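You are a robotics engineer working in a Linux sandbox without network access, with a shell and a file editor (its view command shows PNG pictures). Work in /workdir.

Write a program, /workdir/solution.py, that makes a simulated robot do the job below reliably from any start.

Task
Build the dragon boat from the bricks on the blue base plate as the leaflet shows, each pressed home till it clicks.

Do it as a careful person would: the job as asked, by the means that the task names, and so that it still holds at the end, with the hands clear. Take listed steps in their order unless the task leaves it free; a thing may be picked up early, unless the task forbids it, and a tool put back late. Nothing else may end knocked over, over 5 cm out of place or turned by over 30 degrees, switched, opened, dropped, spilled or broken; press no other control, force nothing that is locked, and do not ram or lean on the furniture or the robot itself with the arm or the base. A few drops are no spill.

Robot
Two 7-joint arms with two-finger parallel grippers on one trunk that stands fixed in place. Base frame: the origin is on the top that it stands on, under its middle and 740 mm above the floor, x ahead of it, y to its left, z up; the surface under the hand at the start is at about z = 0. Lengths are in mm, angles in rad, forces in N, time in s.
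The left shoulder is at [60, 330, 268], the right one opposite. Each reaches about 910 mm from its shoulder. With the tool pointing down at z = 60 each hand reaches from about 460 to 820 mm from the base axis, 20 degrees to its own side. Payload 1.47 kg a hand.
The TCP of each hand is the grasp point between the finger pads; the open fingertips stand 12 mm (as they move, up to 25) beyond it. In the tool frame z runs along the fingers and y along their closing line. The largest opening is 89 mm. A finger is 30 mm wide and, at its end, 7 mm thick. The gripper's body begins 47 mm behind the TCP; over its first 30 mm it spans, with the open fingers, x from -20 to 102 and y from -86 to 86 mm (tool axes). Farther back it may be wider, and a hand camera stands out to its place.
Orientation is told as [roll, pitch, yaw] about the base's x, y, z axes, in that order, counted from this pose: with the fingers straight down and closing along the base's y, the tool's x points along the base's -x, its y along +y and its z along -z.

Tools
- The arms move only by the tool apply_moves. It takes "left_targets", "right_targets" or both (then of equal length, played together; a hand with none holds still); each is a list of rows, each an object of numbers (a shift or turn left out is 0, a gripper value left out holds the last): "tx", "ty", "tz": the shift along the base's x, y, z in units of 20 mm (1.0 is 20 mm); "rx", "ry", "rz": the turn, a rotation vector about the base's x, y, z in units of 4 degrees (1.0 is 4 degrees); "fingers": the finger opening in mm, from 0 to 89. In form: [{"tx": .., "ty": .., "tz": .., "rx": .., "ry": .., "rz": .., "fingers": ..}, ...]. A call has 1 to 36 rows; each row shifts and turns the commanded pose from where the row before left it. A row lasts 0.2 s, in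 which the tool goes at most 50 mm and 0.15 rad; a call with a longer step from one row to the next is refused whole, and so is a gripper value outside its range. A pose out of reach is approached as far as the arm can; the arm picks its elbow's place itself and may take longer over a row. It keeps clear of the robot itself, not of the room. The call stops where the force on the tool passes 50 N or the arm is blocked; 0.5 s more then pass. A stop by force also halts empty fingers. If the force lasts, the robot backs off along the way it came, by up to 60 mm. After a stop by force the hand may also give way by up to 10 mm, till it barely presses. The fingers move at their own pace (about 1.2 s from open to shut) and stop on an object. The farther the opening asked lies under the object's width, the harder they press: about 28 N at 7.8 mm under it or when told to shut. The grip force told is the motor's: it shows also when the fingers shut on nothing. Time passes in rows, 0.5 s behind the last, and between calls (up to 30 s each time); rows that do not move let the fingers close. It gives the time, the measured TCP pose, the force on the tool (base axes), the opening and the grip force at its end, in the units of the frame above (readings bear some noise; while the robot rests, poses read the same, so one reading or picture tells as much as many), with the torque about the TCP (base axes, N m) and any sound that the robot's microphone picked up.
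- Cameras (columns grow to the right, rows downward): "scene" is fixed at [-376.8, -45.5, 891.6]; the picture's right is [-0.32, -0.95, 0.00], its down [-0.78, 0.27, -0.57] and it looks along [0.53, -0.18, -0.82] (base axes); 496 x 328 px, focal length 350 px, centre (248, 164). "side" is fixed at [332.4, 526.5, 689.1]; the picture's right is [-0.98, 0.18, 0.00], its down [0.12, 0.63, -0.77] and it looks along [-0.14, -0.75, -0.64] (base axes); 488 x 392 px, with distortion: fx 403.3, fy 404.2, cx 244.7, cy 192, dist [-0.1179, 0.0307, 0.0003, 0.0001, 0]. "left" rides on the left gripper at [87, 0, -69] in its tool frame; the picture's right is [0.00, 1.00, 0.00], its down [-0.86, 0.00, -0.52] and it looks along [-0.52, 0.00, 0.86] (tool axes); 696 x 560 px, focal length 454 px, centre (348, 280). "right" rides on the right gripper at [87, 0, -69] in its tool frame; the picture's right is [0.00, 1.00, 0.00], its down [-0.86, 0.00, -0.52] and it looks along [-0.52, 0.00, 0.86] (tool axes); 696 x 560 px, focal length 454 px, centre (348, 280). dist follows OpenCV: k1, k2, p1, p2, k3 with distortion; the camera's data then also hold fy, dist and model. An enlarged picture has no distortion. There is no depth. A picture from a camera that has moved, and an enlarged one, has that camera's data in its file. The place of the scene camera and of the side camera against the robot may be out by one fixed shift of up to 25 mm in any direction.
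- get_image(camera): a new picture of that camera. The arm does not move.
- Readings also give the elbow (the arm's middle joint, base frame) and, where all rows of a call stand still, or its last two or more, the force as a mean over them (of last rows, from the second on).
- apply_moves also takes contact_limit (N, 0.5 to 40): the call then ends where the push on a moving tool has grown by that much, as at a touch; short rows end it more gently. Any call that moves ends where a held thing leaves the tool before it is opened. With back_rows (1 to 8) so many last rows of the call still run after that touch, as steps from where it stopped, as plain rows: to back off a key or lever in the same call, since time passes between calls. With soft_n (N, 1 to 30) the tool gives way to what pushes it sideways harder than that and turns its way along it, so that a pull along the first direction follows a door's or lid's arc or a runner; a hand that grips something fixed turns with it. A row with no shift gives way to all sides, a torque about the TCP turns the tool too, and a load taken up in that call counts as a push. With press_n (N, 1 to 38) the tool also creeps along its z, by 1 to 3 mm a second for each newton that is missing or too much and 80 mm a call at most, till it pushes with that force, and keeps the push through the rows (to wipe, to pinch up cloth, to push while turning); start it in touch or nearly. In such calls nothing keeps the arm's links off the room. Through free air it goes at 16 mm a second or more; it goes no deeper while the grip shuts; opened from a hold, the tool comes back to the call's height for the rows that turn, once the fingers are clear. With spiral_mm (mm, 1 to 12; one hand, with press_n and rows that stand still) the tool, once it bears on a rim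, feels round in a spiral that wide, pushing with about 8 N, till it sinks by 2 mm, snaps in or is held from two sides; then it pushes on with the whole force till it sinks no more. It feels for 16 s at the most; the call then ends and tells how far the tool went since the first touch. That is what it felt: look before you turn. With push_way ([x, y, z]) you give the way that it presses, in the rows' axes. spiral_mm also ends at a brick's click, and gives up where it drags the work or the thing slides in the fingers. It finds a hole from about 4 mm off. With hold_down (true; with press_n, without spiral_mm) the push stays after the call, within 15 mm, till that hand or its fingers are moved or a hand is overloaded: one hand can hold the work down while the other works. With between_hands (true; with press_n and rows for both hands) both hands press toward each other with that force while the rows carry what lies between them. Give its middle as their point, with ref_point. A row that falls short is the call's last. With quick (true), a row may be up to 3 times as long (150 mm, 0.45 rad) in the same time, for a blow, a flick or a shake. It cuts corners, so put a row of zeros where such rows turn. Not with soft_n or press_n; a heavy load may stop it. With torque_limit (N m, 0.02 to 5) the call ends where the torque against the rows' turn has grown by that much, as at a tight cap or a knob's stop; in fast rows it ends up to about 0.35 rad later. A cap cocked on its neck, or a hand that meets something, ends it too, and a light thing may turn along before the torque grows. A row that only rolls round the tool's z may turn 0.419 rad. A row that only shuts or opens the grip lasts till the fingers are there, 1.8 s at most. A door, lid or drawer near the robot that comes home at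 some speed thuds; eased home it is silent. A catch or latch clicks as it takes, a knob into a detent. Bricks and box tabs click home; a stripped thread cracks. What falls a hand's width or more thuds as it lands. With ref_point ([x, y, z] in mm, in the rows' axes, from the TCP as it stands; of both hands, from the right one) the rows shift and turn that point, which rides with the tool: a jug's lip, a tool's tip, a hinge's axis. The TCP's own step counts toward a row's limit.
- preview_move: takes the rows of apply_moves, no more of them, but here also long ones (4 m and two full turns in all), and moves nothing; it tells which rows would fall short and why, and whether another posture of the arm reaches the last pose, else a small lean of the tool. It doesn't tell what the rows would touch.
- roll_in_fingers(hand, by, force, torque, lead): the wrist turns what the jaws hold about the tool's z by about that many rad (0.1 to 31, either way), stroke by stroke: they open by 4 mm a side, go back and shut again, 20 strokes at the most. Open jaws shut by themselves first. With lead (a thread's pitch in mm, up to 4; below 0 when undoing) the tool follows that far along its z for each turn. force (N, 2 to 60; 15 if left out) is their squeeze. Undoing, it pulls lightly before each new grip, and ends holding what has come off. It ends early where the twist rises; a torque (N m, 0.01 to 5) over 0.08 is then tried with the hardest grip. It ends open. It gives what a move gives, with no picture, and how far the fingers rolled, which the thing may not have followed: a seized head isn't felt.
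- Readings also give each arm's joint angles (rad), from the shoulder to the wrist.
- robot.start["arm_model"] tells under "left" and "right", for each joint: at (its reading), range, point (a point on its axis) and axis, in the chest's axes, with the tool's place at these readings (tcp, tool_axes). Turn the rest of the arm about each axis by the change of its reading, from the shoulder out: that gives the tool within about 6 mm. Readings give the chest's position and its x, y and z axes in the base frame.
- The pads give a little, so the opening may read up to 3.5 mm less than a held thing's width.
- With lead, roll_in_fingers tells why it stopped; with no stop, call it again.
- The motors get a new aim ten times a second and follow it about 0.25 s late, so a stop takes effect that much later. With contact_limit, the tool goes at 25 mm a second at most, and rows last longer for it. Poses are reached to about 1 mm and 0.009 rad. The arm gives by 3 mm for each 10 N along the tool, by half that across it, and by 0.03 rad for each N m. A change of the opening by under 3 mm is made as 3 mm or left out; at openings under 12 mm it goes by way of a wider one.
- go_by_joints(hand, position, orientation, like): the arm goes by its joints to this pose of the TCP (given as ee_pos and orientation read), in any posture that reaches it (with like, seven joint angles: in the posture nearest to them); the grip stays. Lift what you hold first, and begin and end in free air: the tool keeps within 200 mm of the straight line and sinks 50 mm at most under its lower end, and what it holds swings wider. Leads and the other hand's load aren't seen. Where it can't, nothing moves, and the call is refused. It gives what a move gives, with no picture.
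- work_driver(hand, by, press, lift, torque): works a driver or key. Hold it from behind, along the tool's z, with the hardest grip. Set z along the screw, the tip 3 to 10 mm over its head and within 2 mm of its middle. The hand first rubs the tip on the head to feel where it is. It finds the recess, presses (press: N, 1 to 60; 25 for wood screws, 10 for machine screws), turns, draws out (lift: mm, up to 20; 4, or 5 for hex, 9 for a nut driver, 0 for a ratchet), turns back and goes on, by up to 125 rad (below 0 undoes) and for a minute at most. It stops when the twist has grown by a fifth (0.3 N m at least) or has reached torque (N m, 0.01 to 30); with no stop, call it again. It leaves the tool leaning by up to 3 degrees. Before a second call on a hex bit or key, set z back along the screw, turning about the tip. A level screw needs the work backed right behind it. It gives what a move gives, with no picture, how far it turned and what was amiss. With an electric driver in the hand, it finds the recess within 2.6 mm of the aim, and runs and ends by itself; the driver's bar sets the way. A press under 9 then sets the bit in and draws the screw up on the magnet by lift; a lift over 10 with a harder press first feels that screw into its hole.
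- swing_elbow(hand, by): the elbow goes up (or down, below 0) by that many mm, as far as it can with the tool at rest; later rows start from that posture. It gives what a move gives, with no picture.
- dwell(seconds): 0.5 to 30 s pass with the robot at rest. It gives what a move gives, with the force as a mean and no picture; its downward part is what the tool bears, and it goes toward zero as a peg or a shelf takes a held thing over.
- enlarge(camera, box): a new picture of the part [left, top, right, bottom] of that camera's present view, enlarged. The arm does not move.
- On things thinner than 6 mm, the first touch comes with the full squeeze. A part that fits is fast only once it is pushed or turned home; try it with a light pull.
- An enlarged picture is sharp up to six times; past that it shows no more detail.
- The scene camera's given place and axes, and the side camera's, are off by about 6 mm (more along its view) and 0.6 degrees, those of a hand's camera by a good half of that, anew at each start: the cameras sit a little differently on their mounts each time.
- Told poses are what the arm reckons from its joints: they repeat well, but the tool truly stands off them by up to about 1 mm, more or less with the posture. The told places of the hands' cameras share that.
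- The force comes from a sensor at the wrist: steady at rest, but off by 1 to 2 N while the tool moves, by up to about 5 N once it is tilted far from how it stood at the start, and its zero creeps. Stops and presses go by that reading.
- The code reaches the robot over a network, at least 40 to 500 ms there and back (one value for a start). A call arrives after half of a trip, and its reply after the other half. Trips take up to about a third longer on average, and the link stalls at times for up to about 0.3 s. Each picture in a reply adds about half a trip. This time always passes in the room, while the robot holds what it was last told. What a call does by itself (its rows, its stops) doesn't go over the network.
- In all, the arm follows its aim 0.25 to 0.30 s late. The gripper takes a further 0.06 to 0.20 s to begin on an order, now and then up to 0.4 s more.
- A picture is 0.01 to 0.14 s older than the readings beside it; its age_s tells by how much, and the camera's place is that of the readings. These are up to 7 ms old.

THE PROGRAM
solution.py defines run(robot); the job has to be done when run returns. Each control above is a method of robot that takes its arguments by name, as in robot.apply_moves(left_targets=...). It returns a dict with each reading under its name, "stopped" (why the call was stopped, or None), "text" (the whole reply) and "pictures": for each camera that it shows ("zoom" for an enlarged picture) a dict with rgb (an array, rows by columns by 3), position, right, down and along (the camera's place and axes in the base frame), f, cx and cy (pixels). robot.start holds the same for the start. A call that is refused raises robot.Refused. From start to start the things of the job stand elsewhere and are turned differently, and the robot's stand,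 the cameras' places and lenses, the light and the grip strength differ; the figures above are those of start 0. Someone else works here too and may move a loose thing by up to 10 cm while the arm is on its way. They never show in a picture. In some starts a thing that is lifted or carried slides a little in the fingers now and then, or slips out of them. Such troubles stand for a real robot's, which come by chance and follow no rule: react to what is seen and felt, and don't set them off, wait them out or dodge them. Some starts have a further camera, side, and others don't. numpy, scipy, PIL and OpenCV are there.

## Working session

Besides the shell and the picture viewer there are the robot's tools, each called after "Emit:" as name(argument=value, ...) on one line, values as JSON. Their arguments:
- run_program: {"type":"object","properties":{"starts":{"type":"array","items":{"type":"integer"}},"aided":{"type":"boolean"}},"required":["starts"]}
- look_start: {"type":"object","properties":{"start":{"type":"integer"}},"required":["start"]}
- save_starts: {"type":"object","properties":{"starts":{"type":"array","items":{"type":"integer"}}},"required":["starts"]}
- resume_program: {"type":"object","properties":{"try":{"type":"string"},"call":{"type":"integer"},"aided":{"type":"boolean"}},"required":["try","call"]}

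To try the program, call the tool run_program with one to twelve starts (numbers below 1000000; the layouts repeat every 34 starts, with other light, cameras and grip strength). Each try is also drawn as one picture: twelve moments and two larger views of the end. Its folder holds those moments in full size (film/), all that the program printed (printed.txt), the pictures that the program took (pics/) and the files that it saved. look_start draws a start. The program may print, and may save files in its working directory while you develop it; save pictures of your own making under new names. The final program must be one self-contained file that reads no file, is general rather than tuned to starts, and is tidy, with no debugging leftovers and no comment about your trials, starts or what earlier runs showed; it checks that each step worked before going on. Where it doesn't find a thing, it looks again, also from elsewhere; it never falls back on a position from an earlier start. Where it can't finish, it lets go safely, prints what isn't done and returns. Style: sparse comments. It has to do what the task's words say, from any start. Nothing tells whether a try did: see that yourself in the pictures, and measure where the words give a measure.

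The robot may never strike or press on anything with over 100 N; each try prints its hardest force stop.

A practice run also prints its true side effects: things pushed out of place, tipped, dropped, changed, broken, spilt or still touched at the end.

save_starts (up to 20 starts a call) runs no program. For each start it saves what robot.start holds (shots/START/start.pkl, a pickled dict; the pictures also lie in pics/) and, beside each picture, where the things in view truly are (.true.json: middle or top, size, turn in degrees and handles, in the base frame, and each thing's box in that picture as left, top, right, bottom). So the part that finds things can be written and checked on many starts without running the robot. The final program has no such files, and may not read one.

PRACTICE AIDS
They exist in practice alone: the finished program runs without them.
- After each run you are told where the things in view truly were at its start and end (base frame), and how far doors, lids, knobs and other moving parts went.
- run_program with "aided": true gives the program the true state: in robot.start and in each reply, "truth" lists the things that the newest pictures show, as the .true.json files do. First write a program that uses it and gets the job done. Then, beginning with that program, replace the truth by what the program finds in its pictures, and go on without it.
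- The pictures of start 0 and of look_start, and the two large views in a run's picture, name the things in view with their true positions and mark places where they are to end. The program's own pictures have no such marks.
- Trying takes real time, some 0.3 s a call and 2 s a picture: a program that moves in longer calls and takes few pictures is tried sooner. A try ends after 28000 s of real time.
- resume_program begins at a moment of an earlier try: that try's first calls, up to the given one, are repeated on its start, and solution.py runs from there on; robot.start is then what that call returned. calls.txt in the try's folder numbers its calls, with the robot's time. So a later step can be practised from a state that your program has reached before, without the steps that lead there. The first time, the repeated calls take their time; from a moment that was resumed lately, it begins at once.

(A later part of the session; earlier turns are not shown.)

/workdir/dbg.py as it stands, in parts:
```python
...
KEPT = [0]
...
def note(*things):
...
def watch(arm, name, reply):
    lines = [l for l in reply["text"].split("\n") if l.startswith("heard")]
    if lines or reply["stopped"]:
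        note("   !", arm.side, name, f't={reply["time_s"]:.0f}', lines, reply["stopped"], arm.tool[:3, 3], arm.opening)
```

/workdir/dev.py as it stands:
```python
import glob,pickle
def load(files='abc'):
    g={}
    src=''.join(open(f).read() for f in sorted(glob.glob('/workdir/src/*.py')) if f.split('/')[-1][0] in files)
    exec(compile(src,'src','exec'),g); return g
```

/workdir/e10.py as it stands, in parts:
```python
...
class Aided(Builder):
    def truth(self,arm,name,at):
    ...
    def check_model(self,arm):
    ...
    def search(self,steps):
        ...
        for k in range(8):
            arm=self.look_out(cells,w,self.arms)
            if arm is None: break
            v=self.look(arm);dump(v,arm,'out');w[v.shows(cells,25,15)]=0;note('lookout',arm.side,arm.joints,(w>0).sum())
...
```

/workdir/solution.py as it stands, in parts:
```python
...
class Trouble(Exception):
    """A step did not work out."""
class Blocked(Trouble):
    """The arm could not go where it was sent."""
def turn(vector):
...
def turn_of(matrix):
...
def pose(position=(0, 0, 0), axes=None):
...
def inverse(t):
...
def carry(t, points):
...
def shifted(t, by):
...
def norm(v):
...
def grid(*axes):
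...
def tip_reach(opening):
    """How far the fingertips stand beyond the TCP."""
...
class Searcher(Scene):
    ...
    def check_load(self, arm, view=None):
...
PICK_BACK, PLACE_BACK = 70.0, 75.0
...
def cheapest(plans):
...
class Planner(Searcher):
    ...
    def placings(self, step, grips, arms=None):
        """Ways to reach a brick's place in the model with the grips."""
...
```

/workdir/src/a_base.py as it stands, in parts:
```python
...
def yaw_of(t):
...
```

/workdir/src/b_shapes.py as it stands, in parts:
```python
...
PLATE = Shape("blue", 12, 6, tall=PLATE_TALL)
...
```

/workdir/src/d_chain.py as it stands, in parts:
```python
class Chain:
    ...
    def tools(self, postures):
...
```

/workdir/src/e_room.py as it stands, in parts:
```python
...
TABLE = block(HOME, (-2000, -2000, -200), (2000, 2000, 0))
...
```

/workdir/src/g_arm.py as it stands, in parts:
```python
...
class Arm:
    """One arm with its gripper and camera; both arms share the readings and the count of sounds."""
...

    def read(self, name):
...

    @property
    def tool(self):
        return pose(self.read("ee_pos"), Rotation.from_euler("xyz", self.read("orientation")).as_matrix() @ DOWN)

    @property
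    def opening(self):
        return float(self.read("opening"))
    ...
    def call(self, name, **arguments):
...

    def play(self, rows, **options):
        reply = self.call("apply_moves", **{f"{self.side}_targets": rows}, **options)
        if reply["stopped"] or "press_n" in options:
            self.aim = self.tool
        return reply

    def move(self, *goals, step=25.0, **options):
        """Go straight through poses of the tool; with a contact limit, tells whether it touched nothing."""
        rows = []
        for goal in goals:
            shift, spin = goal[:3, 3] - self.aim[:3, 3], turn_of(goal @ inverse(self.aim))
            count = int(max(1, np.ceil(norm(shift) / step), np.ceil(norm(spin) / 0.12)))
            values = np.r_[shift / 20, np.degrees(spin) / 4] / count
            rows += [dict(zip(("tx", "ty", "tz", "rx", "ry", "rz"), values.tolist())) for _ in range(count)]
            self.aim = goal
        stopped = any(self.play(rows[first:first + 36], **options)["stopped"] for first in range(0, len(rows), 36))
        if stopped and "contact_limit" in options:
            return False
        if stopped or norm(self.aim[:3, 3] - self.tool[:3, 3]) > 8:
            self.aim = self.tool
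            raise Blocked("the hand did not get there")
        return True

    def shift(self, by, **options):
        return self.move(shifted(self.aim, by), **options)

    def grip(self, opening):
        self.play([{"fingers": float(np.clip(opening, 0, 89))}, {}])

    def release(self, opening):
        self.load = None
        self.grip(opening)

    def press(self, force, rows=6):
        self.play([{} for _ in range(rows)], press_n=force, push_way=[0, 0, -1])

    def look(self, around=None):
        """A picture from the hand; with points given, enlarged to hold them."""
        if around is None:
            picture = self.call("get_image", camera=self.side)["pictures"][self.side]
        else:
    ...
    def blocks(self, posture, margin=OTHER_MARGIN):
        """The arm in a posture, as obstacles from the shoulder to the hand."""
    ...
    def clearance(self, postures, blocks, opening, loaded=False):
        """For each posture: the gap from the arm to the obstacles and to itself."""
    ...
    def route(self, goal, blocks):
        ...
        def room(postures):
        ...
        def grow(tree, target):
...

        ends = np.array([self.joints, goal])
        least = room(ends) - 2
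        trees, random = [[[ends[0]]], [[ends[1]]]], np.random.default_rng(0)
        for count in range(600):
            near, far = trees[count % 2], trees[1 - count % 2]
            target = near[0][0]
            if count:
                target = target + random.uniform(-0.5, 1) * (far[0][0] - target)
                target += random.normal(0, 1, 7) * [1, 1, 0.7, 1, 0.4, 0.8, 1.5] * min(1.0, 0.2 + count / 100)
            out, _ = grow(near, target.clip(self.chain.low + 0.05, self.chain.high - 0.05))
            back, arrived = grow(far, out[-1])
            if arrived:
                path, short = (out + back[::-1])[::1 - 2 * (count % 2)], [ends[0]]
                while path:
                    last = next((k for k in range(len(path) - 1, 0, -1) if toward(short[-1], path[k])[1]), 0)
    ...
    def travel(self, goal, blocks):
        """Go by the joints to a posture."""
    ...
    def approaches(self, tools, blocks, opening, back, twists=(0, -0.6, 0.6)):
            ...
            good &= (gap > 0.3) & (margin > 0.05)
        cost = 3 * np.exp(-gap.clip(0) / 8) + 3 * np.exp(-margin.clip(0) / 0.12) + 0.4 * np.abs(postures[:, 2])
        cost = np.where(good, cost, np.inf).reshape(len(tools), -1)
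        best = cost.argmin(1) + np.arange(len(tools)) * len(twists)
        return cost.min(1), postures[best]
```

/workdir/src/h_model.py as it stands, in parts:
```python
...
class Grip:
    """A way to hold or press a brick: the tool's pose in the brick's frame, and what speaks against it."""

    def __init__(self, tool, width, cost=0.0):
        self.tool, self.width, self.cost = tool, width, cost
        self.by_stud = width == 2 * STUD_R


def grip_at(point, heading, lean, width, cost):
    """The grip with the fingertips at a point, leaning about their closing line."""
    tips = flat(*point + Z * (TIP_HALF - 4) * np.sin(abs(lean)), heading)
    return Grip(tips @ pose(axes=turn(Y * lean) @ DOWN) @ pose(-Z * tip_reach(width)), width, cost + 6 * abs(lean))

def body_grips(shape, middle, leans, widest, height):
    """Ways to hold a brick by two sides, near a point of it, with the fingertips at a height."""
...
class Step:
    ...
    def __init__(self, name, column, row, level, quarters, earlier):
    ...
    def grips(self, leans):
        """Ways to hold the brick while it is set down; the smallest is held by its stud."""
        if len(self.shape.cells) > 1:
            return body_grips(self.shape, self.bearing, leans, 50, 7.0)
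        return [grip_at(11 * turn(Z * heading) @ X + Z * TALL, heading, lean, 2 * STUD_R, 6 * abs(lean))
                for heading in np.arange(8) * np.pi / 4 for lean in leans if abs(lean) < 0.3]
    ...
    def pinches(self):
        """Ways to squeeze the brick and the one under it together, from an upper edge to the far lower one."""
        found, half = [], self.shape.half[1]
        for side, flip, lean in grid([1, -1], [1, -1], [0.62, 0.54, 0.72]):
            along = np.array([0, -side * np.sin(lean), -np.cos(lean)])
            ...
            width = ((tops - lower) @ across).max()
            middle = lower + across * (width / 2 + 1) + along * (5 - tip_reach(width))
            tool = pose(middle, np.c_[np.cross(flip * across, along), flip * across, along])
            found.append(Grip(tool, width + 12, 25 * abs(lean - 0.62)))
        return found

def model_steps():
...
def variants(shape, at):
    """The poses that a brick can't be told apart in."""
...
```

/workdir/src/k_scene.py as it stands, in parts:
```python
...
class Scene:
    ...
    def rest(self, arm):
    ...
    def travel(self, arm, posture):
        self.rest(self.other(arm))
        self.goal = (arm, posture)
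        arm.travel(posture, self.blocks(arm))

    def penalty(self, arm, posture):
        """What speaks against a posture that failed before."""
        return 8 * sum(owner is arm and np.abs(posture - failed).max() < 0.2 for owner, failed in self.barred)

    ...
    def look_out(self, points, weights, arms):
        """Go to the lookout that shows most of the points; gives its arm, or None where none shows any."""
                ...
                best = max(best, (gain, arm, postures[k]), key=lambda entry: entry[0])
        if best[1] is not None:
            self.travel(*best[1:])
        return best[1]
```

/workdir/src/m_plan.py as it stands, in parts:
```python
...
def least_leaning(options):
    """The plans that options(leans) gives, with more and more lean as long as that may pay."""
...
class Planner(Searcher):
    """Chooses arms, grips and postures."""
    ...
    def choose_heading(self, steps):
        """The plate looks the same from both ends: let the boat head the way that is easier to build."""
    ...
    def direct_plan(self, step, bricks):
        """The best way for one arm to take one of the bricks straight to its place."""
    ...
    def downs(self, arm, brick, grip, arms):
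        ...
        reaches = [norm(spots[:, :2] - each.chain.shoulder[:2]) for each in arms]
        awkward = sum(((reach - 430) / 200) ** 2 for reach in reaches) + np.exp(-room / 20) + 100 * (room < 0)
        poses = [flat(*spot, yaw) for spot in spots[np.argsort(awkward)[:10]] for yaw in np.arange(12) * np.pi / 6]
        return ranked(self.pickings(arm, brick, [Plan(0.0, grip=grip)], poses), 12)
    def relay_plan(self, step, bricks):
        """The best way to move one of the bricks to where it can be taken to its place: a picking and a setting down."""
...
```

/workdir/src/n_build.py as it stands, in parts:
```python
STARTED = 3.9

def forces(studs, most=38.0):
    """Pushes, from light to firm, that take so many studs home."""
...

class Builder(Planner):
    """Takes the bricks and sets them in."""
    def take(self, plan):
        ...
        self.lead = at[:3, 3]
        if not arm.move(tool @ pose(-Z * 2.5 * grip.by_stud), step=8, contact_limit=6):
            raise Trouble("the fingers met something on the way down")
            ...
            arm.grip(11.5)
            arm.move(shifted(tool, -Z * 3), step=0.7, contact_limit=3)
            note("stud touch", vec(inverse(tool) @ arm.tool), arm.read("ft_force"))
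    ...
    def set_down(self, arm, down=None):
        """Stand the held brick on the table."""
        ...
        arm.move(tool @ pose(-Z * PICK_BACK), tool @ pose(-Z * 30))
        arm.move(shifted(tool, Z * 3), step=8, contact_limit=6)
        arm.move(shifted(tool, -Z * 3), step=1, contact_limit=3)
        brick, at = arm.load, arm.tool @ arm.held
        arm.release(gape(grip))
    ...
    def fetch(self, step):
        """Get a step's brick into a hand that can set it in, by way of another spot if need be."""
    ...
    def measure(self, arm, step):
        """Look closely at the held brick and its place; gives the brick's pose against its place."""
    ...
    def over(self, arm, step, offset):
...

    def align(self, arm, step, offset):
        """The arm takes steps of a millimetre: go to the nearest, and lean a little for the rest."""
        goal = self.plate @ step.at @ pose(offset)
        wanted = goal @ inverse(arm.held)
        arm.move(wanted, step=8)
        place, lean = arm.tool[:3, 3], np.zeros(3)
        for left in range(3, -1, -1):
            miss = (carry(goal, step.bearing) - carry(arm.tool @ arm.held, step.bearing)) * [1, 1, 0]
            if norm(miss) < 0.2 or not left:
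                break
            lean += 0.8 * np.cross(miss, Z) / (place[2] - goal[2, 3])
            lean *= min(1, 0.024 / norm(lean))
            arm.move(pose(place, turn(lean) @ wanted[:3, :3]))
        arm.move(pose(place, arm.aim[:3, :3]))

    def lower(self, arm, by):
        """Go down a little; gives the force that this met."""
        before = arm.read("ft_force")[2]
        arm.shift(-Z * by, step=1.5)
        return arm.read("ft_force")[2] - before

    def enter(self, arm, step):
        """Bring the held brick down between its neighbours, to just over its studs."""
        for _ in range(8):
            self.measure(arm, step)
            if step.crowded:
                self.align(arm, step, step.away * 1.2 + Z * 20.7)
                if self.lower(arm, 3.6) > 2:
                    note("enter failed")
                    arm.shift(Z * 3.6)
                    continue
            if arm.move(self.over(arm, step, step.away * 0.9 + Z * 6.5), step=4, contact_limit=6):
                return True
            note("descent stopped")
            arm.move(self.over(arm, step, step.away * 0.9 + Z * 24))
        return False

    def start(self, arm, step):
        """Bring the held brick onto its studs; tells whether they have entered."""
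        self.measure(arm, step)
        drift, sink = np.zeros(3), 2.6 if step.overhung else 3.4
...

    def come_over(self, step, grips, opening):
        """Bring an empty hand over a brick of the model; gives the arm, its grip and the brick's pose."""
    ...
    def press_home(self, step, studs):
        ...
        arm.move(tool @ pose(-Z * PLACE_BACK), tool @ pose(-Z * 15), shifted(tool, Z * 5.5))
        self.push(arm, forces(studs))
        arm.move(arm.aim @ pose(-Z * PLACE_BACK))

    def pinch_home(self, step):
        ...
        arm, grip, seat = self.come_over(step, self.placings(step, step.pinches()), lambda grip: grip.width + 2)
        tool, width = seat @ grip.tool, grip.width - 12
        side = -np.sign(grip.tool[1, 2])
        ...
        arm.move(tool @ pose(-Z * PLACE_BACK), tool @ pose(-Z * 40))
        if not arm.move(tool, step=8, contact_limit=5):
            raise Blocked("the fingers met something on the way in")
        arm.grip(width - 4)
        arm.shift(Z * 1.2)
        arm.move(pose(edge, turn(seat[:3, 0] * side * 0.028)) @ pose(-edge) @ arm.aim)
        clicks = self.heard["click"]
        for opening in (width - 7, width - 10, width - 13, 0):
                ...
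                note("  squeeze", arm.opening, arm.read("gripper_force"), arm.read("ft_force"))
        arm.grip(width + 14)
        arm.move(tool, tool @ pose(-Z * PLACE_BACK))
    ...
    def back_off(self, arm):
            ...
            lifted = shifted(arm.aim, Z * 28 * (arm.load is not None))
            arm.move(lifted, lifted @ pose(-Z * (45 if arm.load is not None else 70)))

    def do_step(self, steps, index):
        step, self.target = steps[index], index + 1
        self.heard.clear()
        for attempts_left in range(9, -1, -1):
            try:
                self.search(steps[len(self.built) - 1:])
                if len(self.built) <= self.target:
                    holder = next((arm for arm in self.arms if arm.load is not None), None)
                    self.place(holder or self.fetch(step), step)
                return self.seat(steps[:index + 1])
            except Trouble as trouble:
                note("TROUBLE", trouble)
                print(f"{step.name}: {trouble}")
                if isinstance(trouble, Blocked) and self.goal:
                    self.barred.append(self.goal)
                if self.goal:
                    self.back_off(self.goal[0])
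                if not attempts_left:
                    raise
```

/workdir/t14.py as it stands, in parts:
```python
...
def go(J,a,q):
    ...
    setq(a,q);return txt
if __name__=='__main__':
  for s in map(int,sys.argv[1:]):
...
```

View /workdir/o.png

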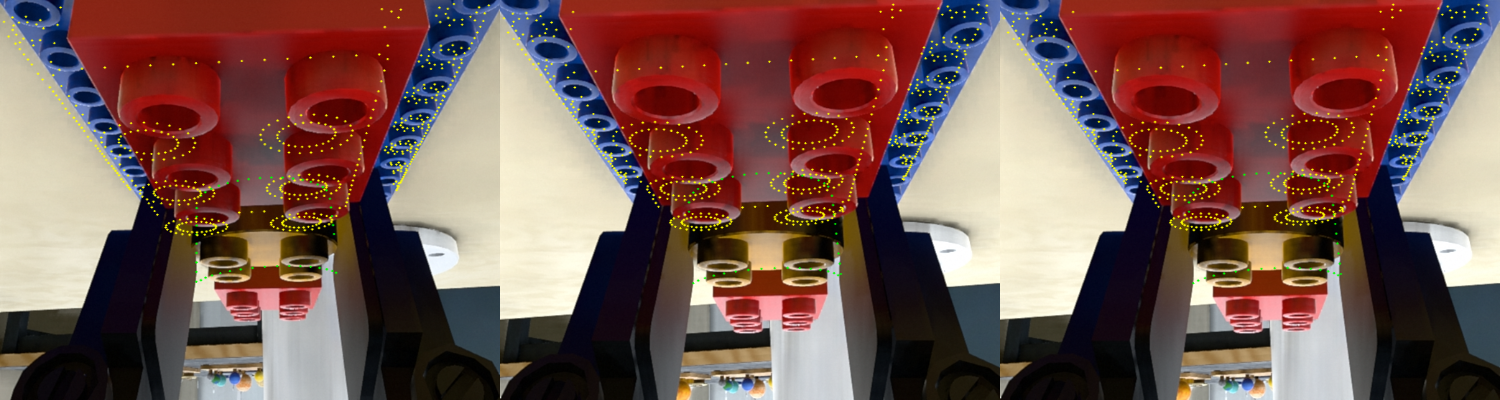

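```bash
cd /workdir && cat > sub.py <<'E'
def sub(f,a,b,n=1):
    f='/workdir/'+f;s=open(f).read();assert s.count(a)>=1,(f,a);open(f,'w').write(s.replace(a,b) if n==0 else s.replace(a,b,n))
def cut(f,a,b,new):
    """replace from a up to (not including) b"""
    f='/workdir/'+f;s=open(f).read();i=s.index(a);j=s.index(b,i+1) if b else len(s);open(f,'w').write(s[:i]+new+s[j:])
E
python - <<'E'
from sub import *
g='src/g_arm.py'
cut(g,'    def play(','    def grip(','''    def play(self, rows, **options):
        """Tells whether the rows ran to their end."""
        for first in range(0, len(rows), 36):
            if self.call("apply_moves", **{f"{self.side}_targets": rows[first:first + 36]}, **options)["stopped"]:
                self.aim = self.tool
                return False
        return True

    def rows(self, goals, step):
        found = []
        for goal in goals:
            shift, spin = goal[:3, 3] - self.aim[:3, 3], turn_of(goal @ inverse(self.aim))
            count = int(max(1, np.ceil(norm(shift) / step), np.ceil(norm(spin) / 0.12)))
            values = np.r_[shift / 20, np.degrees(spin) / 4] / count
            found += [dict(zip(("tx", "ty", "tz", "rx", "ry", "rz"), values.tolist())) for _ in range(count)]
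            self.aim = goal
        return found

    def move(self, *goals, step=25.0):
        """Go straight through poses of the tool, in free air."""
        far = norm(goals[-1][:3, 3] - self.aim[:3, 3]) > 2
        if not self.play(self.rows(goals, step)) or norm(self.offset) > 8:
            self.aim = self.tool
            raise Blocked("the hand did not get there")
        self.aim = shifted(self.aim, 0.4 * far * self.offset)

    def feel(self, goal, limit, step=8.0):
        """Go toward a pose; tells whether the hand got there without a touch."""
        return self.play(self.rows([goal], step), contact_limit=limit)

    def shift(self, by):
        self.move(shifted(self.aim, by))

    def nudge(self, goal):
        """A small move against something; gives the upward force on the tool."""
        if not self.play(self.rows([goal], 1.5)):
            raise Blocked("the hand was stopped")
        return self.read("ft_force")[2]

    def sink(self, by):
        return self.nudge(shifted(self.aim, -Z * by))

    def weigh(self):
        self.call("dwell", seconds=1.5)
        return self.read("ft_force")[2]

''')
cut(g,'    def press(','    def look(','')
sub(g,'''    @property
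    def opening(self):''','''    @property
    def offset(self):
        return self.tool[:3, 3] - self.aim[:3, 3]

    @property
    def opening(self):''')
k='src/k_scene.py'
sub(k,'''        if best[1] is not None:
            self.travel(*best[1:])
        return best[1]
''','''        if best[1] is not None:
            self.travel(*best[1:])
        return best[1]
''')
sub(k,'''        self.goal = (arm, posture)
        arm.travel(posture, self.blocks(arm))
''','''        self.goal = (arm, posture)
        note("   go", arm.side, posture)
        arm.travel(posture, self.blocks(arm))
''')
h='src/h_model.py'
sub(h,'''            return body_grips(self.shape, self.bearing, leans, 50, 7.0)
''','''            return body_grips(self.shape, self.bearing, [lean for lean in leans if -0.5 < lean < 0.7], 50, 7.0)
''')
sub(h,'''    """The grip with the fingertips at a point, leaning about their closing line."""
''','''    """The grip with the fingertips at a point, leaning about their closing line; below 0 the camera comes low."""
    cost += 6 * abs(lean) + 8 * max(0, lean - 0.3) + 35 * max(0, -lean - 0.2)
''')
sub(h,', width, cost + 6 * abs(lean))',', width, cost)')
b='src/n_build.py'
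cut(b,'def forces(','class Builder','''def firmest(studs):
    """More than enough of a push to take so many studs home."""
    return min(40, 8 + 4 * studs)


''')
sub(b,'if not arm.move(tool @ pose(-Z * 2.5 * grip.by_stud), step=8, contact_limit=6):','if not arm.feel(tool @ pose(-Z * 2.5 * grip.by_stud), 6):')
sub(b,'arm.move(shifted(tool, -Z * 3), step=0.7, contact_limit=3)','arm.feel(shifted(tool, -Z * 3), 3, step=0.7)')
sub(b,'''        arm.move(shifted(tool, Z * 3), step=8, contact_limit=6)
        arm.move(shifted(tool, -Z * 3), step=1, contact_limit=3)
''','''        if arm.feel(shifted(tool, Z * 3), 6):
            arm.feel(shifted(tool, -Z * 3), 3, step=1)
''')
cut(b,'    def align(','    def come_over(','''    def align(self, arm, step, offset):
        """The arm takes steps of a millimetre: go to the nearest, and lean a little for the rest."""
        goal = self.plate @ step.at @ pose(offset)
        wanted = goal @ inverse(arm.held)
        for _ in range(3):
            arm.move(wanted, step=8)
            miss = arm.tool[:3, 3] - wanted[:3, 3]
            if norm(miss[:2]) < 0.75 and abs(miss[2]) < 0.85:
                break
            arm.aim = shifted(arm.aim, 0.6 * arm.offset)
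        place, lean = arm.tool[:3, 3], np.zeros(3)
        for left in range(3, -1, -1):
            miss = (carry(goal, step.bearing) - carry(arm.tool @ arm.held, step.bearing)) * [1, 1, 0]
            if norm(miss) < 0.2 or not left:
                break
            lean += 0.8 * np.cross(miss, Z) / (place[2] - goal[2, 3])
            lean *= min(1, 0.024 / norm(lean))
            arm.move(pose(place, turn(lean) @ wanted[:3, :3]))
        arm.move(pose(place, arm.aim[:3, :3]))
        note("align", 3 - left, miss @ goal[:3, :3], arm.offset)

    def enter(self, arm, step, free):
        """Bring the held brick down between its neighbours, to just over its studs."""
        for _ in range(8):
            self.measure(arm, step)
            if step.crowded:
                self.align(arm, step, step.away * 1.2 + Z * 20.7)
                if arm.sink(3.6) > free + 2:
                    note("enter failed")
                    arm.shift(Z * 3.6)
                    continue
            if arm.feel(self.over(arm, step, step.away * 0.9 + Z * 6.5), 6, step=4):
                return
            note("descent stopped")
            arm.move(self.over(arm, step, step.away * 0.9 + Z * 24))
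        raise Trouble("the brick would not go in between its neighbours")

    def start(self, arm, step):
        """Bring the held brick onto its studs so that they enter it."""
        self.measure(arm, step)
        drift, depth = np.zeros(3), 2.6 if step.overhung else 3.4
        for attempt in range(12):
            self.align(arm, step, step.away * 0.1 - drift + Z * 5.5)
            if (step.crowded or attempt > 1) and norm(self.measure(arm, step)[:2, 3] + drift[:2]) > 0.45:
                self.align(arm, step, step.away * 0.1 - drift + Z * 5.5)
            hover = arm.tool @ arm.held
            force = arm.sink(depth)
            moved = inverse(hover) @ arm.tool @ arm.held
            drift = (0.5 * (carry(moved, step.bearing) - step.bearing)).clip(-0.4, 0.4) * [1, 1, 0]
            note("touch", force, "drift", drift / 0.5)
            offsets = carry(self.measure(arm, step), step.support) - step.support
            if self.heard["click"] or offsets[:, 2].min() < STARTED and norm(offsets[:, :2]).max() < 1.0:
                return note("STARTED at", attempt)
            arm.shift(Z * depth)
        raise Trouble("the brick would not go onto its studs")

    def place(self, arm, step):
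        """Set the held brick on its studs, press it home if the grip allows, and let go."""
        plan = cheapest(self.placings(step, [Grip(inverse(arm.held), arm.width)], [arm]))
        if plan.cost > 14:
            self.set_down(arm)
            raise Trouble("the brick can't be set in as it is held")
        self.travel(arm, plan.posture)
        self.check_load(arm)
        self.check_model(arm)
        arm.move(self.over(arm, step, Z * 27))
        free = arm.weigh()
        try:
            self.enter(arm, step, free)
            self.start(arm, step)
        except Trouble:
            if arm.load is None or not self.sticks(arm, free):
                raise
        self.add(step)
        if not step.overhung:
            near = norm(carry(arm.held, step.bearing)[:2]) < 20
            self.push(arm, free, firmest(len(step.support)) if near else 5, self.over(arm, step, -Z * 2)[2, 3])
        arm.release(arm.width + (3.5 if arm.width < 12 else 6))
        arm.move(arm.aim @ pose(-Z * PICK_BACK))

    def sticks(self, arm, free):
        """Whether the model comes along when the held brick is raised; if so it is put back."""
        low = arm.aim = arm.tool
        arm.shift(Z * 22)
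        borne = free - arm.weigh()
        note("sticks", borne)
        if borne > 0.3:
            arm.feel(shifted(low, -Z), 3, step=2)
        return borne > 0.3

    def add(self, step):
        self.built.append((step.shape, step.at))
        self.heard["joint"] += max(1, len(step.on))

    def owed(self):
        """How many clicks are still to come."""
        return self.heard["joint"] + self.heard["pop"] - self.heard["click"]

    def push(self, arm, free, most, lowest):
        """Press down step by step till all has clicked, then take the push off again."""
        force, trace = arm.read("ft_force")[2] - free, []
        for _ in range(25):
            if self.owed() <= 0 or force > most or arm.tool[2, 3] < lowest:
                break
            force = arm.sink(2.2 if most - force > 12 else 1.1) - free
            trace.append(round(force))
        for _ in range(8):
            if force > 2:
                force = arm.sink(-0.35 * force - 0.3) - free
                trace.append(round(force))
        note("push", trace, self.owed(), arm.tool[2, 3] - lowest, arm.offset)
        arm.aim = arm.tool

''')
sub(b,'''        self.push(arm, forces(studs))
''','''        self.push(arm, arm.weigh(), firmest(studs), tool[2, 3] - 3)
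''')
sub(b,'if not arm.move(tool, step=8, contact_limit=5):','if not arm.feel(tool, 5):')
sub(b,'''        arm.shift(Z * 1.2)
        arm.move(pose(edge, turn(seat[:3, 0] * side * 0.028)) @ pose(-edge) @ arm.aim)
''','''        arm.sink(-1.2)
        arm.nudge(pose(edge, turn(seat[:3, 0] * side * 0.028)) @ pose(-edge) @ arm.aim)
''')
sub(b,'''            arm.move(lifted, lifted @ pose(-Z * (45 if arm.load is not None else 70)))
''','''            arm.play(arm.rows([lifted, lifted @ pose(-Z * (45 if arm.load is not None else 70))], 15))
''')
cut(b,'    def do_step(',None,'''    def do_step(self, steps, index):
        step, self.target, misses = steps[index], index + 1, 0
        self.heard.clear()
        for attempts_left in range(11, -1, -1):
            try:
                self.search(steps[len(self.built) - 1:])
                if len(self.built) <= self.target:
                    holder = next((arm for arm in self.arms if arm.load is not None), None)
                    if holder and misses > 1:
                        self.set_down(holder)
                        holder = None
                    misses = misses + 1 if holder else 1
                    self.place(holder or self.fetch(step), step)
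                return self.seat(steps[:index + 1])
            except Trouble as trouble:
                note("TROUBLE", trouble)
                print(f"{step.name}: {trouble}")
                if isinstance(trouble, Blocked) and self.goal:
                    self.barred.append(self.goal)
                if self.goal:
                    self.back_off(self.goal[0])
                if not attempts_left:
                    raise
''')
sub('e10.py','''            arm=self.look_out(cells,w,self.arms)
''','''            try: arm=self.look_out(cells,w,self.arms)
            except Blocked as e: note('BLOCKED',e,self.goal[1]);self.barred.append(self.goal);continue
''')
sub('dbg.py','''    if lines or reply["stopped"]:''','''    if name == "dwell" and not KEPT[0]:
        note([l for l in reply["text"].split("\\n") if "force" in l], [k for k in reply if "force" in k])
    lines += [l for l in reply["text"].split("\\n") if "leant" in l]
    if lines or reply["stopped"]:''')
sub('dbg.py','''lines, reply["stopped"], arm''','''lines, (reply["stopped"] or "")[:110], arm''')
E
cat > lg.sh <<'E'
#!/bin/bash
# short digest of a run's log
grep -v -e kept -e '^load' -e '   go' -e '^align' -e '  error' -e '^touch' -e '^brick' -e '^model' -e '^grip' -e '^cal' -e '^leaf' -e "heard: click'\]" -e 'as much as was asked' -e '^stud touch' "$@" | tr -s ' ' | cut -c1-${W:-170}
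E
chmod +x lg.sh; cat src/*.py dbg.py e10.py > solution.py; python t14.py 0 2 3 7 16 21
```

```text
Traceback (most recent call last):
  File "/workdir/t14.py", line 24, in <module>
    if hasattr(J,'choose_heading'): out.append(str(np.round(J.choose_heading(model_steps()))))
                                                            ~~~~~~~~~~~~~~~~^^^^^^^^^^^^^^^
  File "src", line 1161, in choose_heading
NameError: name 'note' is not defined. Did you mean: 'None'?
```

```bash
cd /workdir && python - <<'E'
from sub import *
sub('dev.py',"    g={}\n","    g=dict(note=lambda *a:g.get('VERBOSE') and print(*a),keep=lambda *a:None,watch=lambda *a:None)\n")
cut('t14.py',"    if hasattr(J,'choose_heading')",None,'''    J.choose_heading(model_steps())
    for step in model_steps():
        bricks=[b for b in J.loose if b.name==step.name]
        if not bricks: out.append('none');J.built.append((step.shape,step.at));continue
        p=J.direct_plan(step,bricks);txt=''
        ln=lambda g:f'/{np.arcsin(g.tool[2,0]):.1f}'.replace('0.','.') if abs(g.tool[2,0])>.1 else ''
        if p.cost>8:
            r,down=J.relay_plan(step,bricks);txt=f'({p.cost:.0f})'
            if r.cost<p.cost: txt+=go(J,r.arm,r.posture)+go(J,r.arm,down.posture);r.brick.at=down.at;txt+=f'{r.arm.side[0]}{ln(r.grip)}>';p=J.direct_plan(step,bricks)
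        if p.arm: txt+=go(J,p.arm,p.posture)+go(J,p.arm,cheapest(J.placings(step,[p.grip],[p.arm])).posture)
        out.append(txt+(f'{p.arm.side[0].upper()}{p.cost:.0f}'+ln(p.grip) if p.arm else 'FAIL'))
        J.loose.remove(p.brick or bricks[0]);J.built.append((step.shape,step.at))
        if step.overhung: p=cheapest(J.placings(step,step.pinches()));out.append(f'pinch{p.cost:.0f}'+(go(J,p.arm,p.posture) if p.arm else 'FAIL'))
    print(s,' '.join(out).replace('^',''),f'{time.time()-t0:.0f}s',flush=True)
''')
E
(python t14.py $(seq 0 2 33) > a.txt &  python t14.py $(seq 1 2 33) > b.txt; wait); cat a.txt b.txt | sort -n
```

```text
0 R6/-.2 R4/-.2 (9)R9/.6 R5 R4/-.2 (9)!l>!rR9/.4 !!L7/-.2 (11)R11/.6 pinch4 R2 R3 R2 R2 (inf)l/.6>L2 34s
1 L2 R2 L2 L2 R3 R5 L7/.2 R4/.2 pinch2 L2 L2 R4/-.2 L2 L4 4s
2 L2 L7/.4 R3 R4/-.2 R2 L5 R5 R3/-.2 pinch2 L2 R2 R3 R4 (inf)r/-.4>L2 10s
3 L4/-.2 L2 R8/.4 R4/-.2 (10)R10/.6 (8)r>R8/.4 L6 (12)r>R10/.6 pinch3 R2 R2 L2 L2 R3 6s
4 R2 L2 L2 R2 (9)R9/.6 L6/-.2 L7/.2 R4 pinch2 L2 R4/-.2 R7/.4 L3 (inf)r/-.2>R3 6s
5 L2 L5/-.2 R2 L3/-.2 R5 R6/.2 R6/.2 L2 pinch2 R4/-.2 R3 R2 R2 L3 4s
6 L3 R3/-.2 L2 L7/.4 L2 R6 R7/.2 L2 pinch2 R5/-.2 L3/-.2 R7/.4 R2 L5 6s
7 (10)R10/.6 (inf)!l/.8>!rR6/.4 R5/-.2 L5/-.2 R5/-.2 R6/.2 (9)L9/-.2 R7/.4 pinch2 L3/-.2 R5/-.2 R4/.2 R3 R6/.2 23s
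8 R2 (inf)l/-.4>R2 R3 L4/-.2 R6/-.2 R5 L6 R7/.4 pinch2 L2 L2 R3 R2 L5/.2 6s
9 L4/-.2 L8/.4 R5/-.2 (inf)r/.8>R2 L5/-.2 R6 (8)R8/.4 R5/-.2 pinch2 L2 L2 L2 L2 L5 6s
10 L4 (10)l/.6>R2 R3/-.2 L4 R2 L5 (8)r>R4 L3 pinch2 R2 R2 (12)l/.6>R2 L2 (inf)l/-.4>R2 8s
11 L2 L5/-.2 L2 L4/-.2 R2 L5 R5 L2 pinch2 R3 L2 R2 L3 R5/.2 4s
12 L2 L2 R2 L2 R2 L4 R5 R3/-.2 pinch2 L6 R2 L3 L2 L2 6s
13 R2 L4/-.2 R2 R2 R2 R5 R8/.4 R2 pinch2 L3 (inf)r/-.6>R2 L2 R2 (inf)l/.6>R2 6s
14 L2 L3 L7/.4 (11)l>R2 R2 L5 R7/.2 R2 pinch2 L2 L3/-.2 R3 R2 L5/.2 5s
15 L7/.4 (13)L13/.6 R2 R4/.2 (9)R9/.4 (10)R10/.4 R5 (10)R10/.6 pinchinfFAIL (inf)l/.8>L2 R7/.4 R3 R2 L5/.2 10s
16 R3 R3/-.2 R3 R3 R2 R5 (inf)l/.4>R5 R3 pinch2 R2 R6/.4 R2 R2 R6/.2 5s
17 R2 (9)r/.6>R2 R2 L2 R2 L5 R5 R2 pinch2 R2 R2 R2 R2 L7/.2 8s
18 L2 L2 R2 L2 R2 R5 (inf)r/.2>R5 R2 pinch2 R2 L2 R5/-.2 L2 none 6s
19 L2 L2 L2 L3/-.2 R4/-.2 L4 R5 (11)L11/.6 pinch2 R2 L2 L5/-.2 L2 L2 6s
20 L2 R5/-.2 R3/-.2 R4/-.2 R2 L5 (inf)l/.4>L5 R4/-.2 pinch2 R2 R2 L2 L2 (inf)l/-.2>L2 8s
21 (10)R10/.6 (10)L10/.6 R2 R2 R2 R7/-.2 (8)!!L8/.4 L2 pinch2 L2 (10)R10/.6 R5/.2 L2 R4 21s
22 L2 L6/.4 L2 R2 R7/.4 L4 L8 L4/-.2 pinch2 L2 L2 R2 L2 L3 6s
23 L4/-.2 L5/-.2 R2 (9)R9/.6 L2 L6/.2 (inf)l/.2>R4 L2 pinch2 L2 R8/.4 L3 L2 R3 7s
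24 L3 R3/-.2 R2 (8)r/.4>L2 L3/-.2 R5 L5 L2 pinch2 L3/-.2 R3 R3 L3 R5/.2 5s
26 L2 (10)L10/.6 L2 L4/.2 (11)L11/.6 R5 R7/.2 L2 pinch2 L2 L3 L2 R2 R4/.2 6s
27 L3 L2 R2 R3 L2 R5 L7/.2 R5 pinch2 L2 L4/-.2 R2 L5/.2 (inf)l/.6>R2 7s
28 R3 R3/-.2 L2 R4 R2 R5 L5 R2 pinch2 R5/-.2 R2 L6/-.2 L2 (inf)l/.4>L2 7s
29 R2 L5/.2 L2 L4 R5/-.2 L5 (8)R8/.4 L3 pinch2 R2 L2 L2 L2 R7/-.2 5s
30 L2 L3/.2 R2 L2 L2 R4 L7/.2 R6/-.2 pinch2 L2 R4 L4/-.2 L2 L3 7s
31 L2 R5/-.2 R2 L2 L3 R5 (9)r/.4>L5 R2 pinch2 R2 R2 R2 L2 (inf)r/.4>L2 8s
32 R2 L3 L2 R2 R2 L5 R6/.2 L4/-.2 pinch2 R3/-.2 R2 R2 R2 L3 5s
33 L2 (10)L10/.6 L2 R2 R6/.2 L4 L5 L2 pinch2 R3 L2 R3/-.2 L4 L6/.2 6s
```

```bash
cd /workdir && cat > t22.py <<'E'
import t14
from t14 import *
rt=Arm.route
def route(self,goal,blocks):
    t0=time.time();r=rt(self,goal,blocks)
    if r is None:
        e=np.array([self.joints,goal]);print('  FAIL',self.side,e,self.chain.tools(e)[:,:3,3],self.clearance(e,blocks+[TABLE],89),f'{time.time()-t0:.0f}s')
        for k,b in enumerate(blocks):
            g=self.clearance(e,[b],89)
            if (g<self.clearance(e,[],89)-.1).any() and g.min()<22: print('     ',k,b[0][:3,3],b[1],b[2],g)
    return r
Arm.route=route
exec(open('t14.py').read().split("if __name__=='__main__':")[1].replace('\n  ','\n'))
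E
python t22.py 0 7 21 | tr -s ' '
```

```text
 FAIL left [[ 0.92 0.69 -0. 1.44 -0. 1.01 -1.53]
 [ 2.38 0.11 0. 2.31 -0. 0.72 -1.81]] [[ 444.99 -172.99 98.99]
 [-261.63 22.88 98.99]] [60. 60.] 6s
 FAIL left [[ 2.38 0.11 0. 2.31 -0. 0.72 -1.81]
 [-0.2 -0.2 0. 0.9 0. 2. 0. ]] [[-261.63 22.88 98.99]
 [ 382.11 395.27 686.9 ]] [60. 60.] 7s
 FAIL left [[-0.2 -0.2 0. 0.9 0. 2. 0. ]
 [ 2.77 -0.56 -0.42 2.91 -0.58 0.83 -1.23]] [[ 382.11 395.27 686.9 ]
 [-111.18 125.48 102.47]] [60. 28.02] 6s
 FAIL left [[ 2.77 -0.56 -0.42 2.91 -0.58 0.83 -1.23]
 [ 0.86 0.65 0.49 1.46 -0.21 1.29 0.49]] [[-111.18 125.48 102.47]
 [ 244.65 -214.58 134.97]] [28.02 -0.77] 6s
 13 [ 68.35 -288.35 268.1 ] [ 0. 0. 126.5] 105.0 [60. 14.97]
 14 [ 62.96 -249. 332.72] [ 0. 0. 150.12] 105.0 [60. -0.77]
0 R6/-.2 R4/-.2 (9)R9/.6 R5 R4/-.2 (9)!l>!rR9/.4 !!L7/-.2 (11)R11/.6 pinch4 R2 R3 R2 R2 (inf)l/.6>L2 40s
 FAIL left [[-0.2 -0.2 0. 0.9 0. 2. 0. ]
 [ 2.15 -0.06 0.06 2.73 -0.32 1.29 2.94]] [[382.08 395.28 687.08]
 [ 30.57 173.96 75.43]] [60. 28.78] 6s
 FAIL left [[ 2.55 0.86 -0.2 1.35 -0.4 1.6 2.49]
 [-0.2 -0.2 0. 0.9 0. 2. 0. ]] [[-229.03 -96.55 75.43]
 [ 382.08 395.28 687.08]] [17.91 60. ] 8s
 11 [-534.69 547.24 260. ] [ 422.21 1200. 260. ] 0.0 [17.91 60. ]
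7 (10)R10/.6 (inf)!l/.8>!rR6/.4 R5/-.2 L5/-.2 R5/-.2 R6/.2 (9)L9/-.2 R7/.4 pinch2 L3/-.2 R5/-.2 R4/.2 R3 R6/.2 28s
 FAIL left [[-0.2 -0.2 0. 0.9 0. 2. 0. ]
 [ 2.32 0.32 -0.1 2.01 -0.29 1.1 2.48]] [[ 382.25 395.38 686.9 ]
 [-168.71 -61.27 99.16]] [60. 25.68] 7s
 FAIL left [[ 2.32 0.32 -0.1 2.01 -0.29 1.1 2.48]
 [ 0.7 -0.06 0.05 2.44 0.56 0.83 -1.93]] [[-168.71 -61.27 99.16]
 [ 305.38 3.55 131.37]] [25.68 57.17] 6s
21 (10)R10/.6 (10)L10/.6 R2 R2 R2 R7/-.2 (8)!!L8/.4 L2 pinch2 L2 (10)R10/.6 R5/.2 L2 R4 22s
```

```bash
cd /workdir && python - <<'E'
from sub import *
g='src/g_arm.py'
cut(g,'''        ends = np.array([self.joints, goal])''','''            out, _ = grow(near''','''        ends = np.array([self.joints, goal])
        least = room(ends) - 2
        trees, random = [[[ends[0]]], [[ends[1]]]], np.random.default_rng(0)
        for count in range(1200):
            near, far = trees[count % 2], trees[1 - count % 2]
            target = near[0][0]
            if count:
                target = target + random.uniform(-0.5, 1) * (far[0][0] - target)
                target += random.normal(0, 1, 7) * [1, 1, 0.7, 1, 0.4, 0.8, 1.5] * min(1.0, 0.2 + count / 100)
            if count > 30 and count % 4 < 2:
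                target = near[0][0] + random.choice([0, 0, random.random()]) * (far[0][0] - near[0][0])
                lift, bend, pitch = random.uniform([-1.3, 0.6, -0.6], [0.1, 3.0, 0.5])
                target[1:6] = lift, 0, bend, 0, np.pi - lift - bend - pitch
''')
sub(g,'''cost = 3 * np.exp(-gap.clip(0) / 8) + 3 * np.exp(-margin.clip(0) / 0.12) + 0.4 * np.abs(postures[:, 2])
''','''cost = 3 * np.exp(-gap.clip(0) / 8) + 3 * np.exp(-margin.clip(0) / 0.12) + 0.4 * np.abs(postures[:, 2])
        cost += 3 * (np.abs(postures[:, 0] + postures[:, 2]) - 1.6).clip(0)
''')
sub('src/m_plan.py','''np.exp(-room / 20) + 100 * (room < 0)''','''np.exp(-room / 20) + 100 * (room < 0)
        awkward += 4 * (spots[:, 0] < 130)''')
E
python t22.py 0 7 21 | tr -s ' '
cat > t23.py <<'E'
from t14 import *
for s in map(int,sys.argv[1:]):
    st=pickle.load(open(f'shots/{s}/start.pkl','rb'));J=Planner(FakeRobot(st));from_truth(J,ov.truth(s));print(J.plate[:3,3],yaw_of(J.plate),J.leaflet[:3,3],yaw_of(J.leaflet))
    for J.plate in variants(PLATE,J.plate):
        c=[]
        for step in model_steps():
            c.append(cheapest(least_leaning(lambda leans: J.placings(step, step.grips(leans)))).cost);J.built.append((step.shape,step.at))
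            if step.overhung: c.append(cheapest(J.placings(step,step.pinches())).cost)
        del J.built[1:];print(np.round(c))
E
python t23.py 15 3
```

```text
0 R6/-.2 R6/-.2 (9)R9/.6 R5 R4/-.2 (9)l>R9/.4 (9)L9/-.2 (11)R11/.6 pinch4 R2 R3 R2 R2 (inf)l/.6>L2 12s
 FAIL left [[-0.2 -0.2 0. 0.9 0. 2. 0. ]
 [ 2.15 -0.06 0.06 2.73 -0.32 1.29 2.94]] [[382.08 395.28 687.08]
 [ 30.57 173.96 75.43]] [60. 28.78] 15s
 FAIL left [[ 2.15 -0.06 0.06 2.73 -0.32 1.29 2.94]
 [ 0.85 0.54 0.13 2.34 -0.05 -0.59 -0.07]] [[ 30.57 173.96 75.43]
 [ 385.04 -166.66 75.43]] [28.78 33.81] 15s
7 (13)R13/.6 (inf)!!l/.8>R6/.4 R5/-.2 L5/-.2 R5/-.2 R6/.2 (9)L9/-.2 R7/.4 pinch2 L3/-.2 R5/-.2 R4/.2 R3 R6/.2 40s
 FAIL left [[-0.2 -0.2 0. 0.9 0. 2. 0. ]
 [ 2.32 0.32 -0.1 2.01 -0.29 1.1 2.48]] [[ 382.25 395.38 686.9 ]
 [-168.71 -61.27 99.16]] [60. 25.68] 15s
21 (10)R10/.6 (10)L10/.6 R2 R2 R2 R7/-.2 (10)!L10/.4 L2 pinch2 L2 (10)R10/.6 R5/.2 L2 R4 30s
[161.  21.   0.] -3.001966313430247 [519. -85.   0.] -1.5009831567151235
[ 2.  2.  2.  2.  2.  5.  5.  2.  2.  2.  2.  2. inf inf]
[ 2.  2.  2.  2.  2.  9.  5. 10. inf  2.  2.  2.  2.  2.]
[ 248. -290.    0.] 3.12413936106985 [ 558. -260.    0.] -1.5533430342749535
[ 2.  3.  2.  6.  3.  4.  7.  2.  2.  7.  5.  4.  6. inf]
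[ 3.  2.  8.  2.  3.  8.  5. 10.  3.  2.  2.  2.  2.  2.]
```

```bash
cd /workdir && python - <<'E'
from sub import *
h='src/h_model.py'
sub(h,'for side, flip, lean in grid([1, -1], [1, -1], [0.62, 0.54, 0.72]):','for side, flip, lean, tilt in grid([1, -1], [1, -1], [0.62, 0.54, 0.72], [0, -0.25, 0.25, -0.45, 0.45]):')
sub(h,'''            middle = lower + across * (width / 2 + 1) + along * (5 - tip_reach(width))
            tool = pose(middle, np.c_[np.cross(flip * across, along), flip * across, along])
            found.append(Grip(tool, width + 12, 25 * abs(lean - 0.62)))
''','''            middle = pose(lower + across * (width / 2 + 1), np.c_[np.cross(flip * across, along), flip * across, along])
            tool = middle @ pose(axes=turn(Y * tilt)) @ pose(Z * (5 - tip_reach(width)))
            found.append(Grip(tool, width + 12 - 10 * abs(tilt), 25 * abs(lean - 0.62) + 14 * abs(tilt), width))
''')
sub(h,'''    def __init__(self, tool, width, cost=0.0):
        self.tool, self.width, self.cost = tool, width, cost
''','''    def __init__(self, tool, width, cost=0.0, span=None):
        self.tool, self.width, self.cost, self.span = tool, width, cost, span
''')
sub('src/n_build.py','tool, width = seat @ grip.tool, grip.width - 12','tool, width = seat @ grip.tool, grip.span')
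sub('src/n_build.py','arm.grip(width + 14)','arm.grip(grip.width + 2)')
sub('src/k_scene.py','np.abs(posture - failed).max() < 0.2','np.abs(posture - failed)[:4].max() < 0.3')
E
python t23.py 15 3; cat src/*.py dbg.py e10.py > solution.py
```

```text
[161.  21.   0.] -3.001966313430247 [519. -85.   0.] -1.5009831567151235
[ 2.  2.  2.  2.  2.  5.  5.  2.  2.  2.  2.  2. inf inf]
[ 2.  2.  2.  2.  2.  9.  5. 10. inf  2.  2.  2.  2.  2.]
[ 248. -290.    0.] 3.12413936106985 [ 558. -260.    0.] -1.5533430342749535
[ 2.  3.  2.  6.  3.  4.  7.  2.  2.  7.  5.  4.  6. inf]
[ 3.  2.  8.  2.  3.  8.  5. 10.  3.  2.  2.  2.  2.  2.]
```

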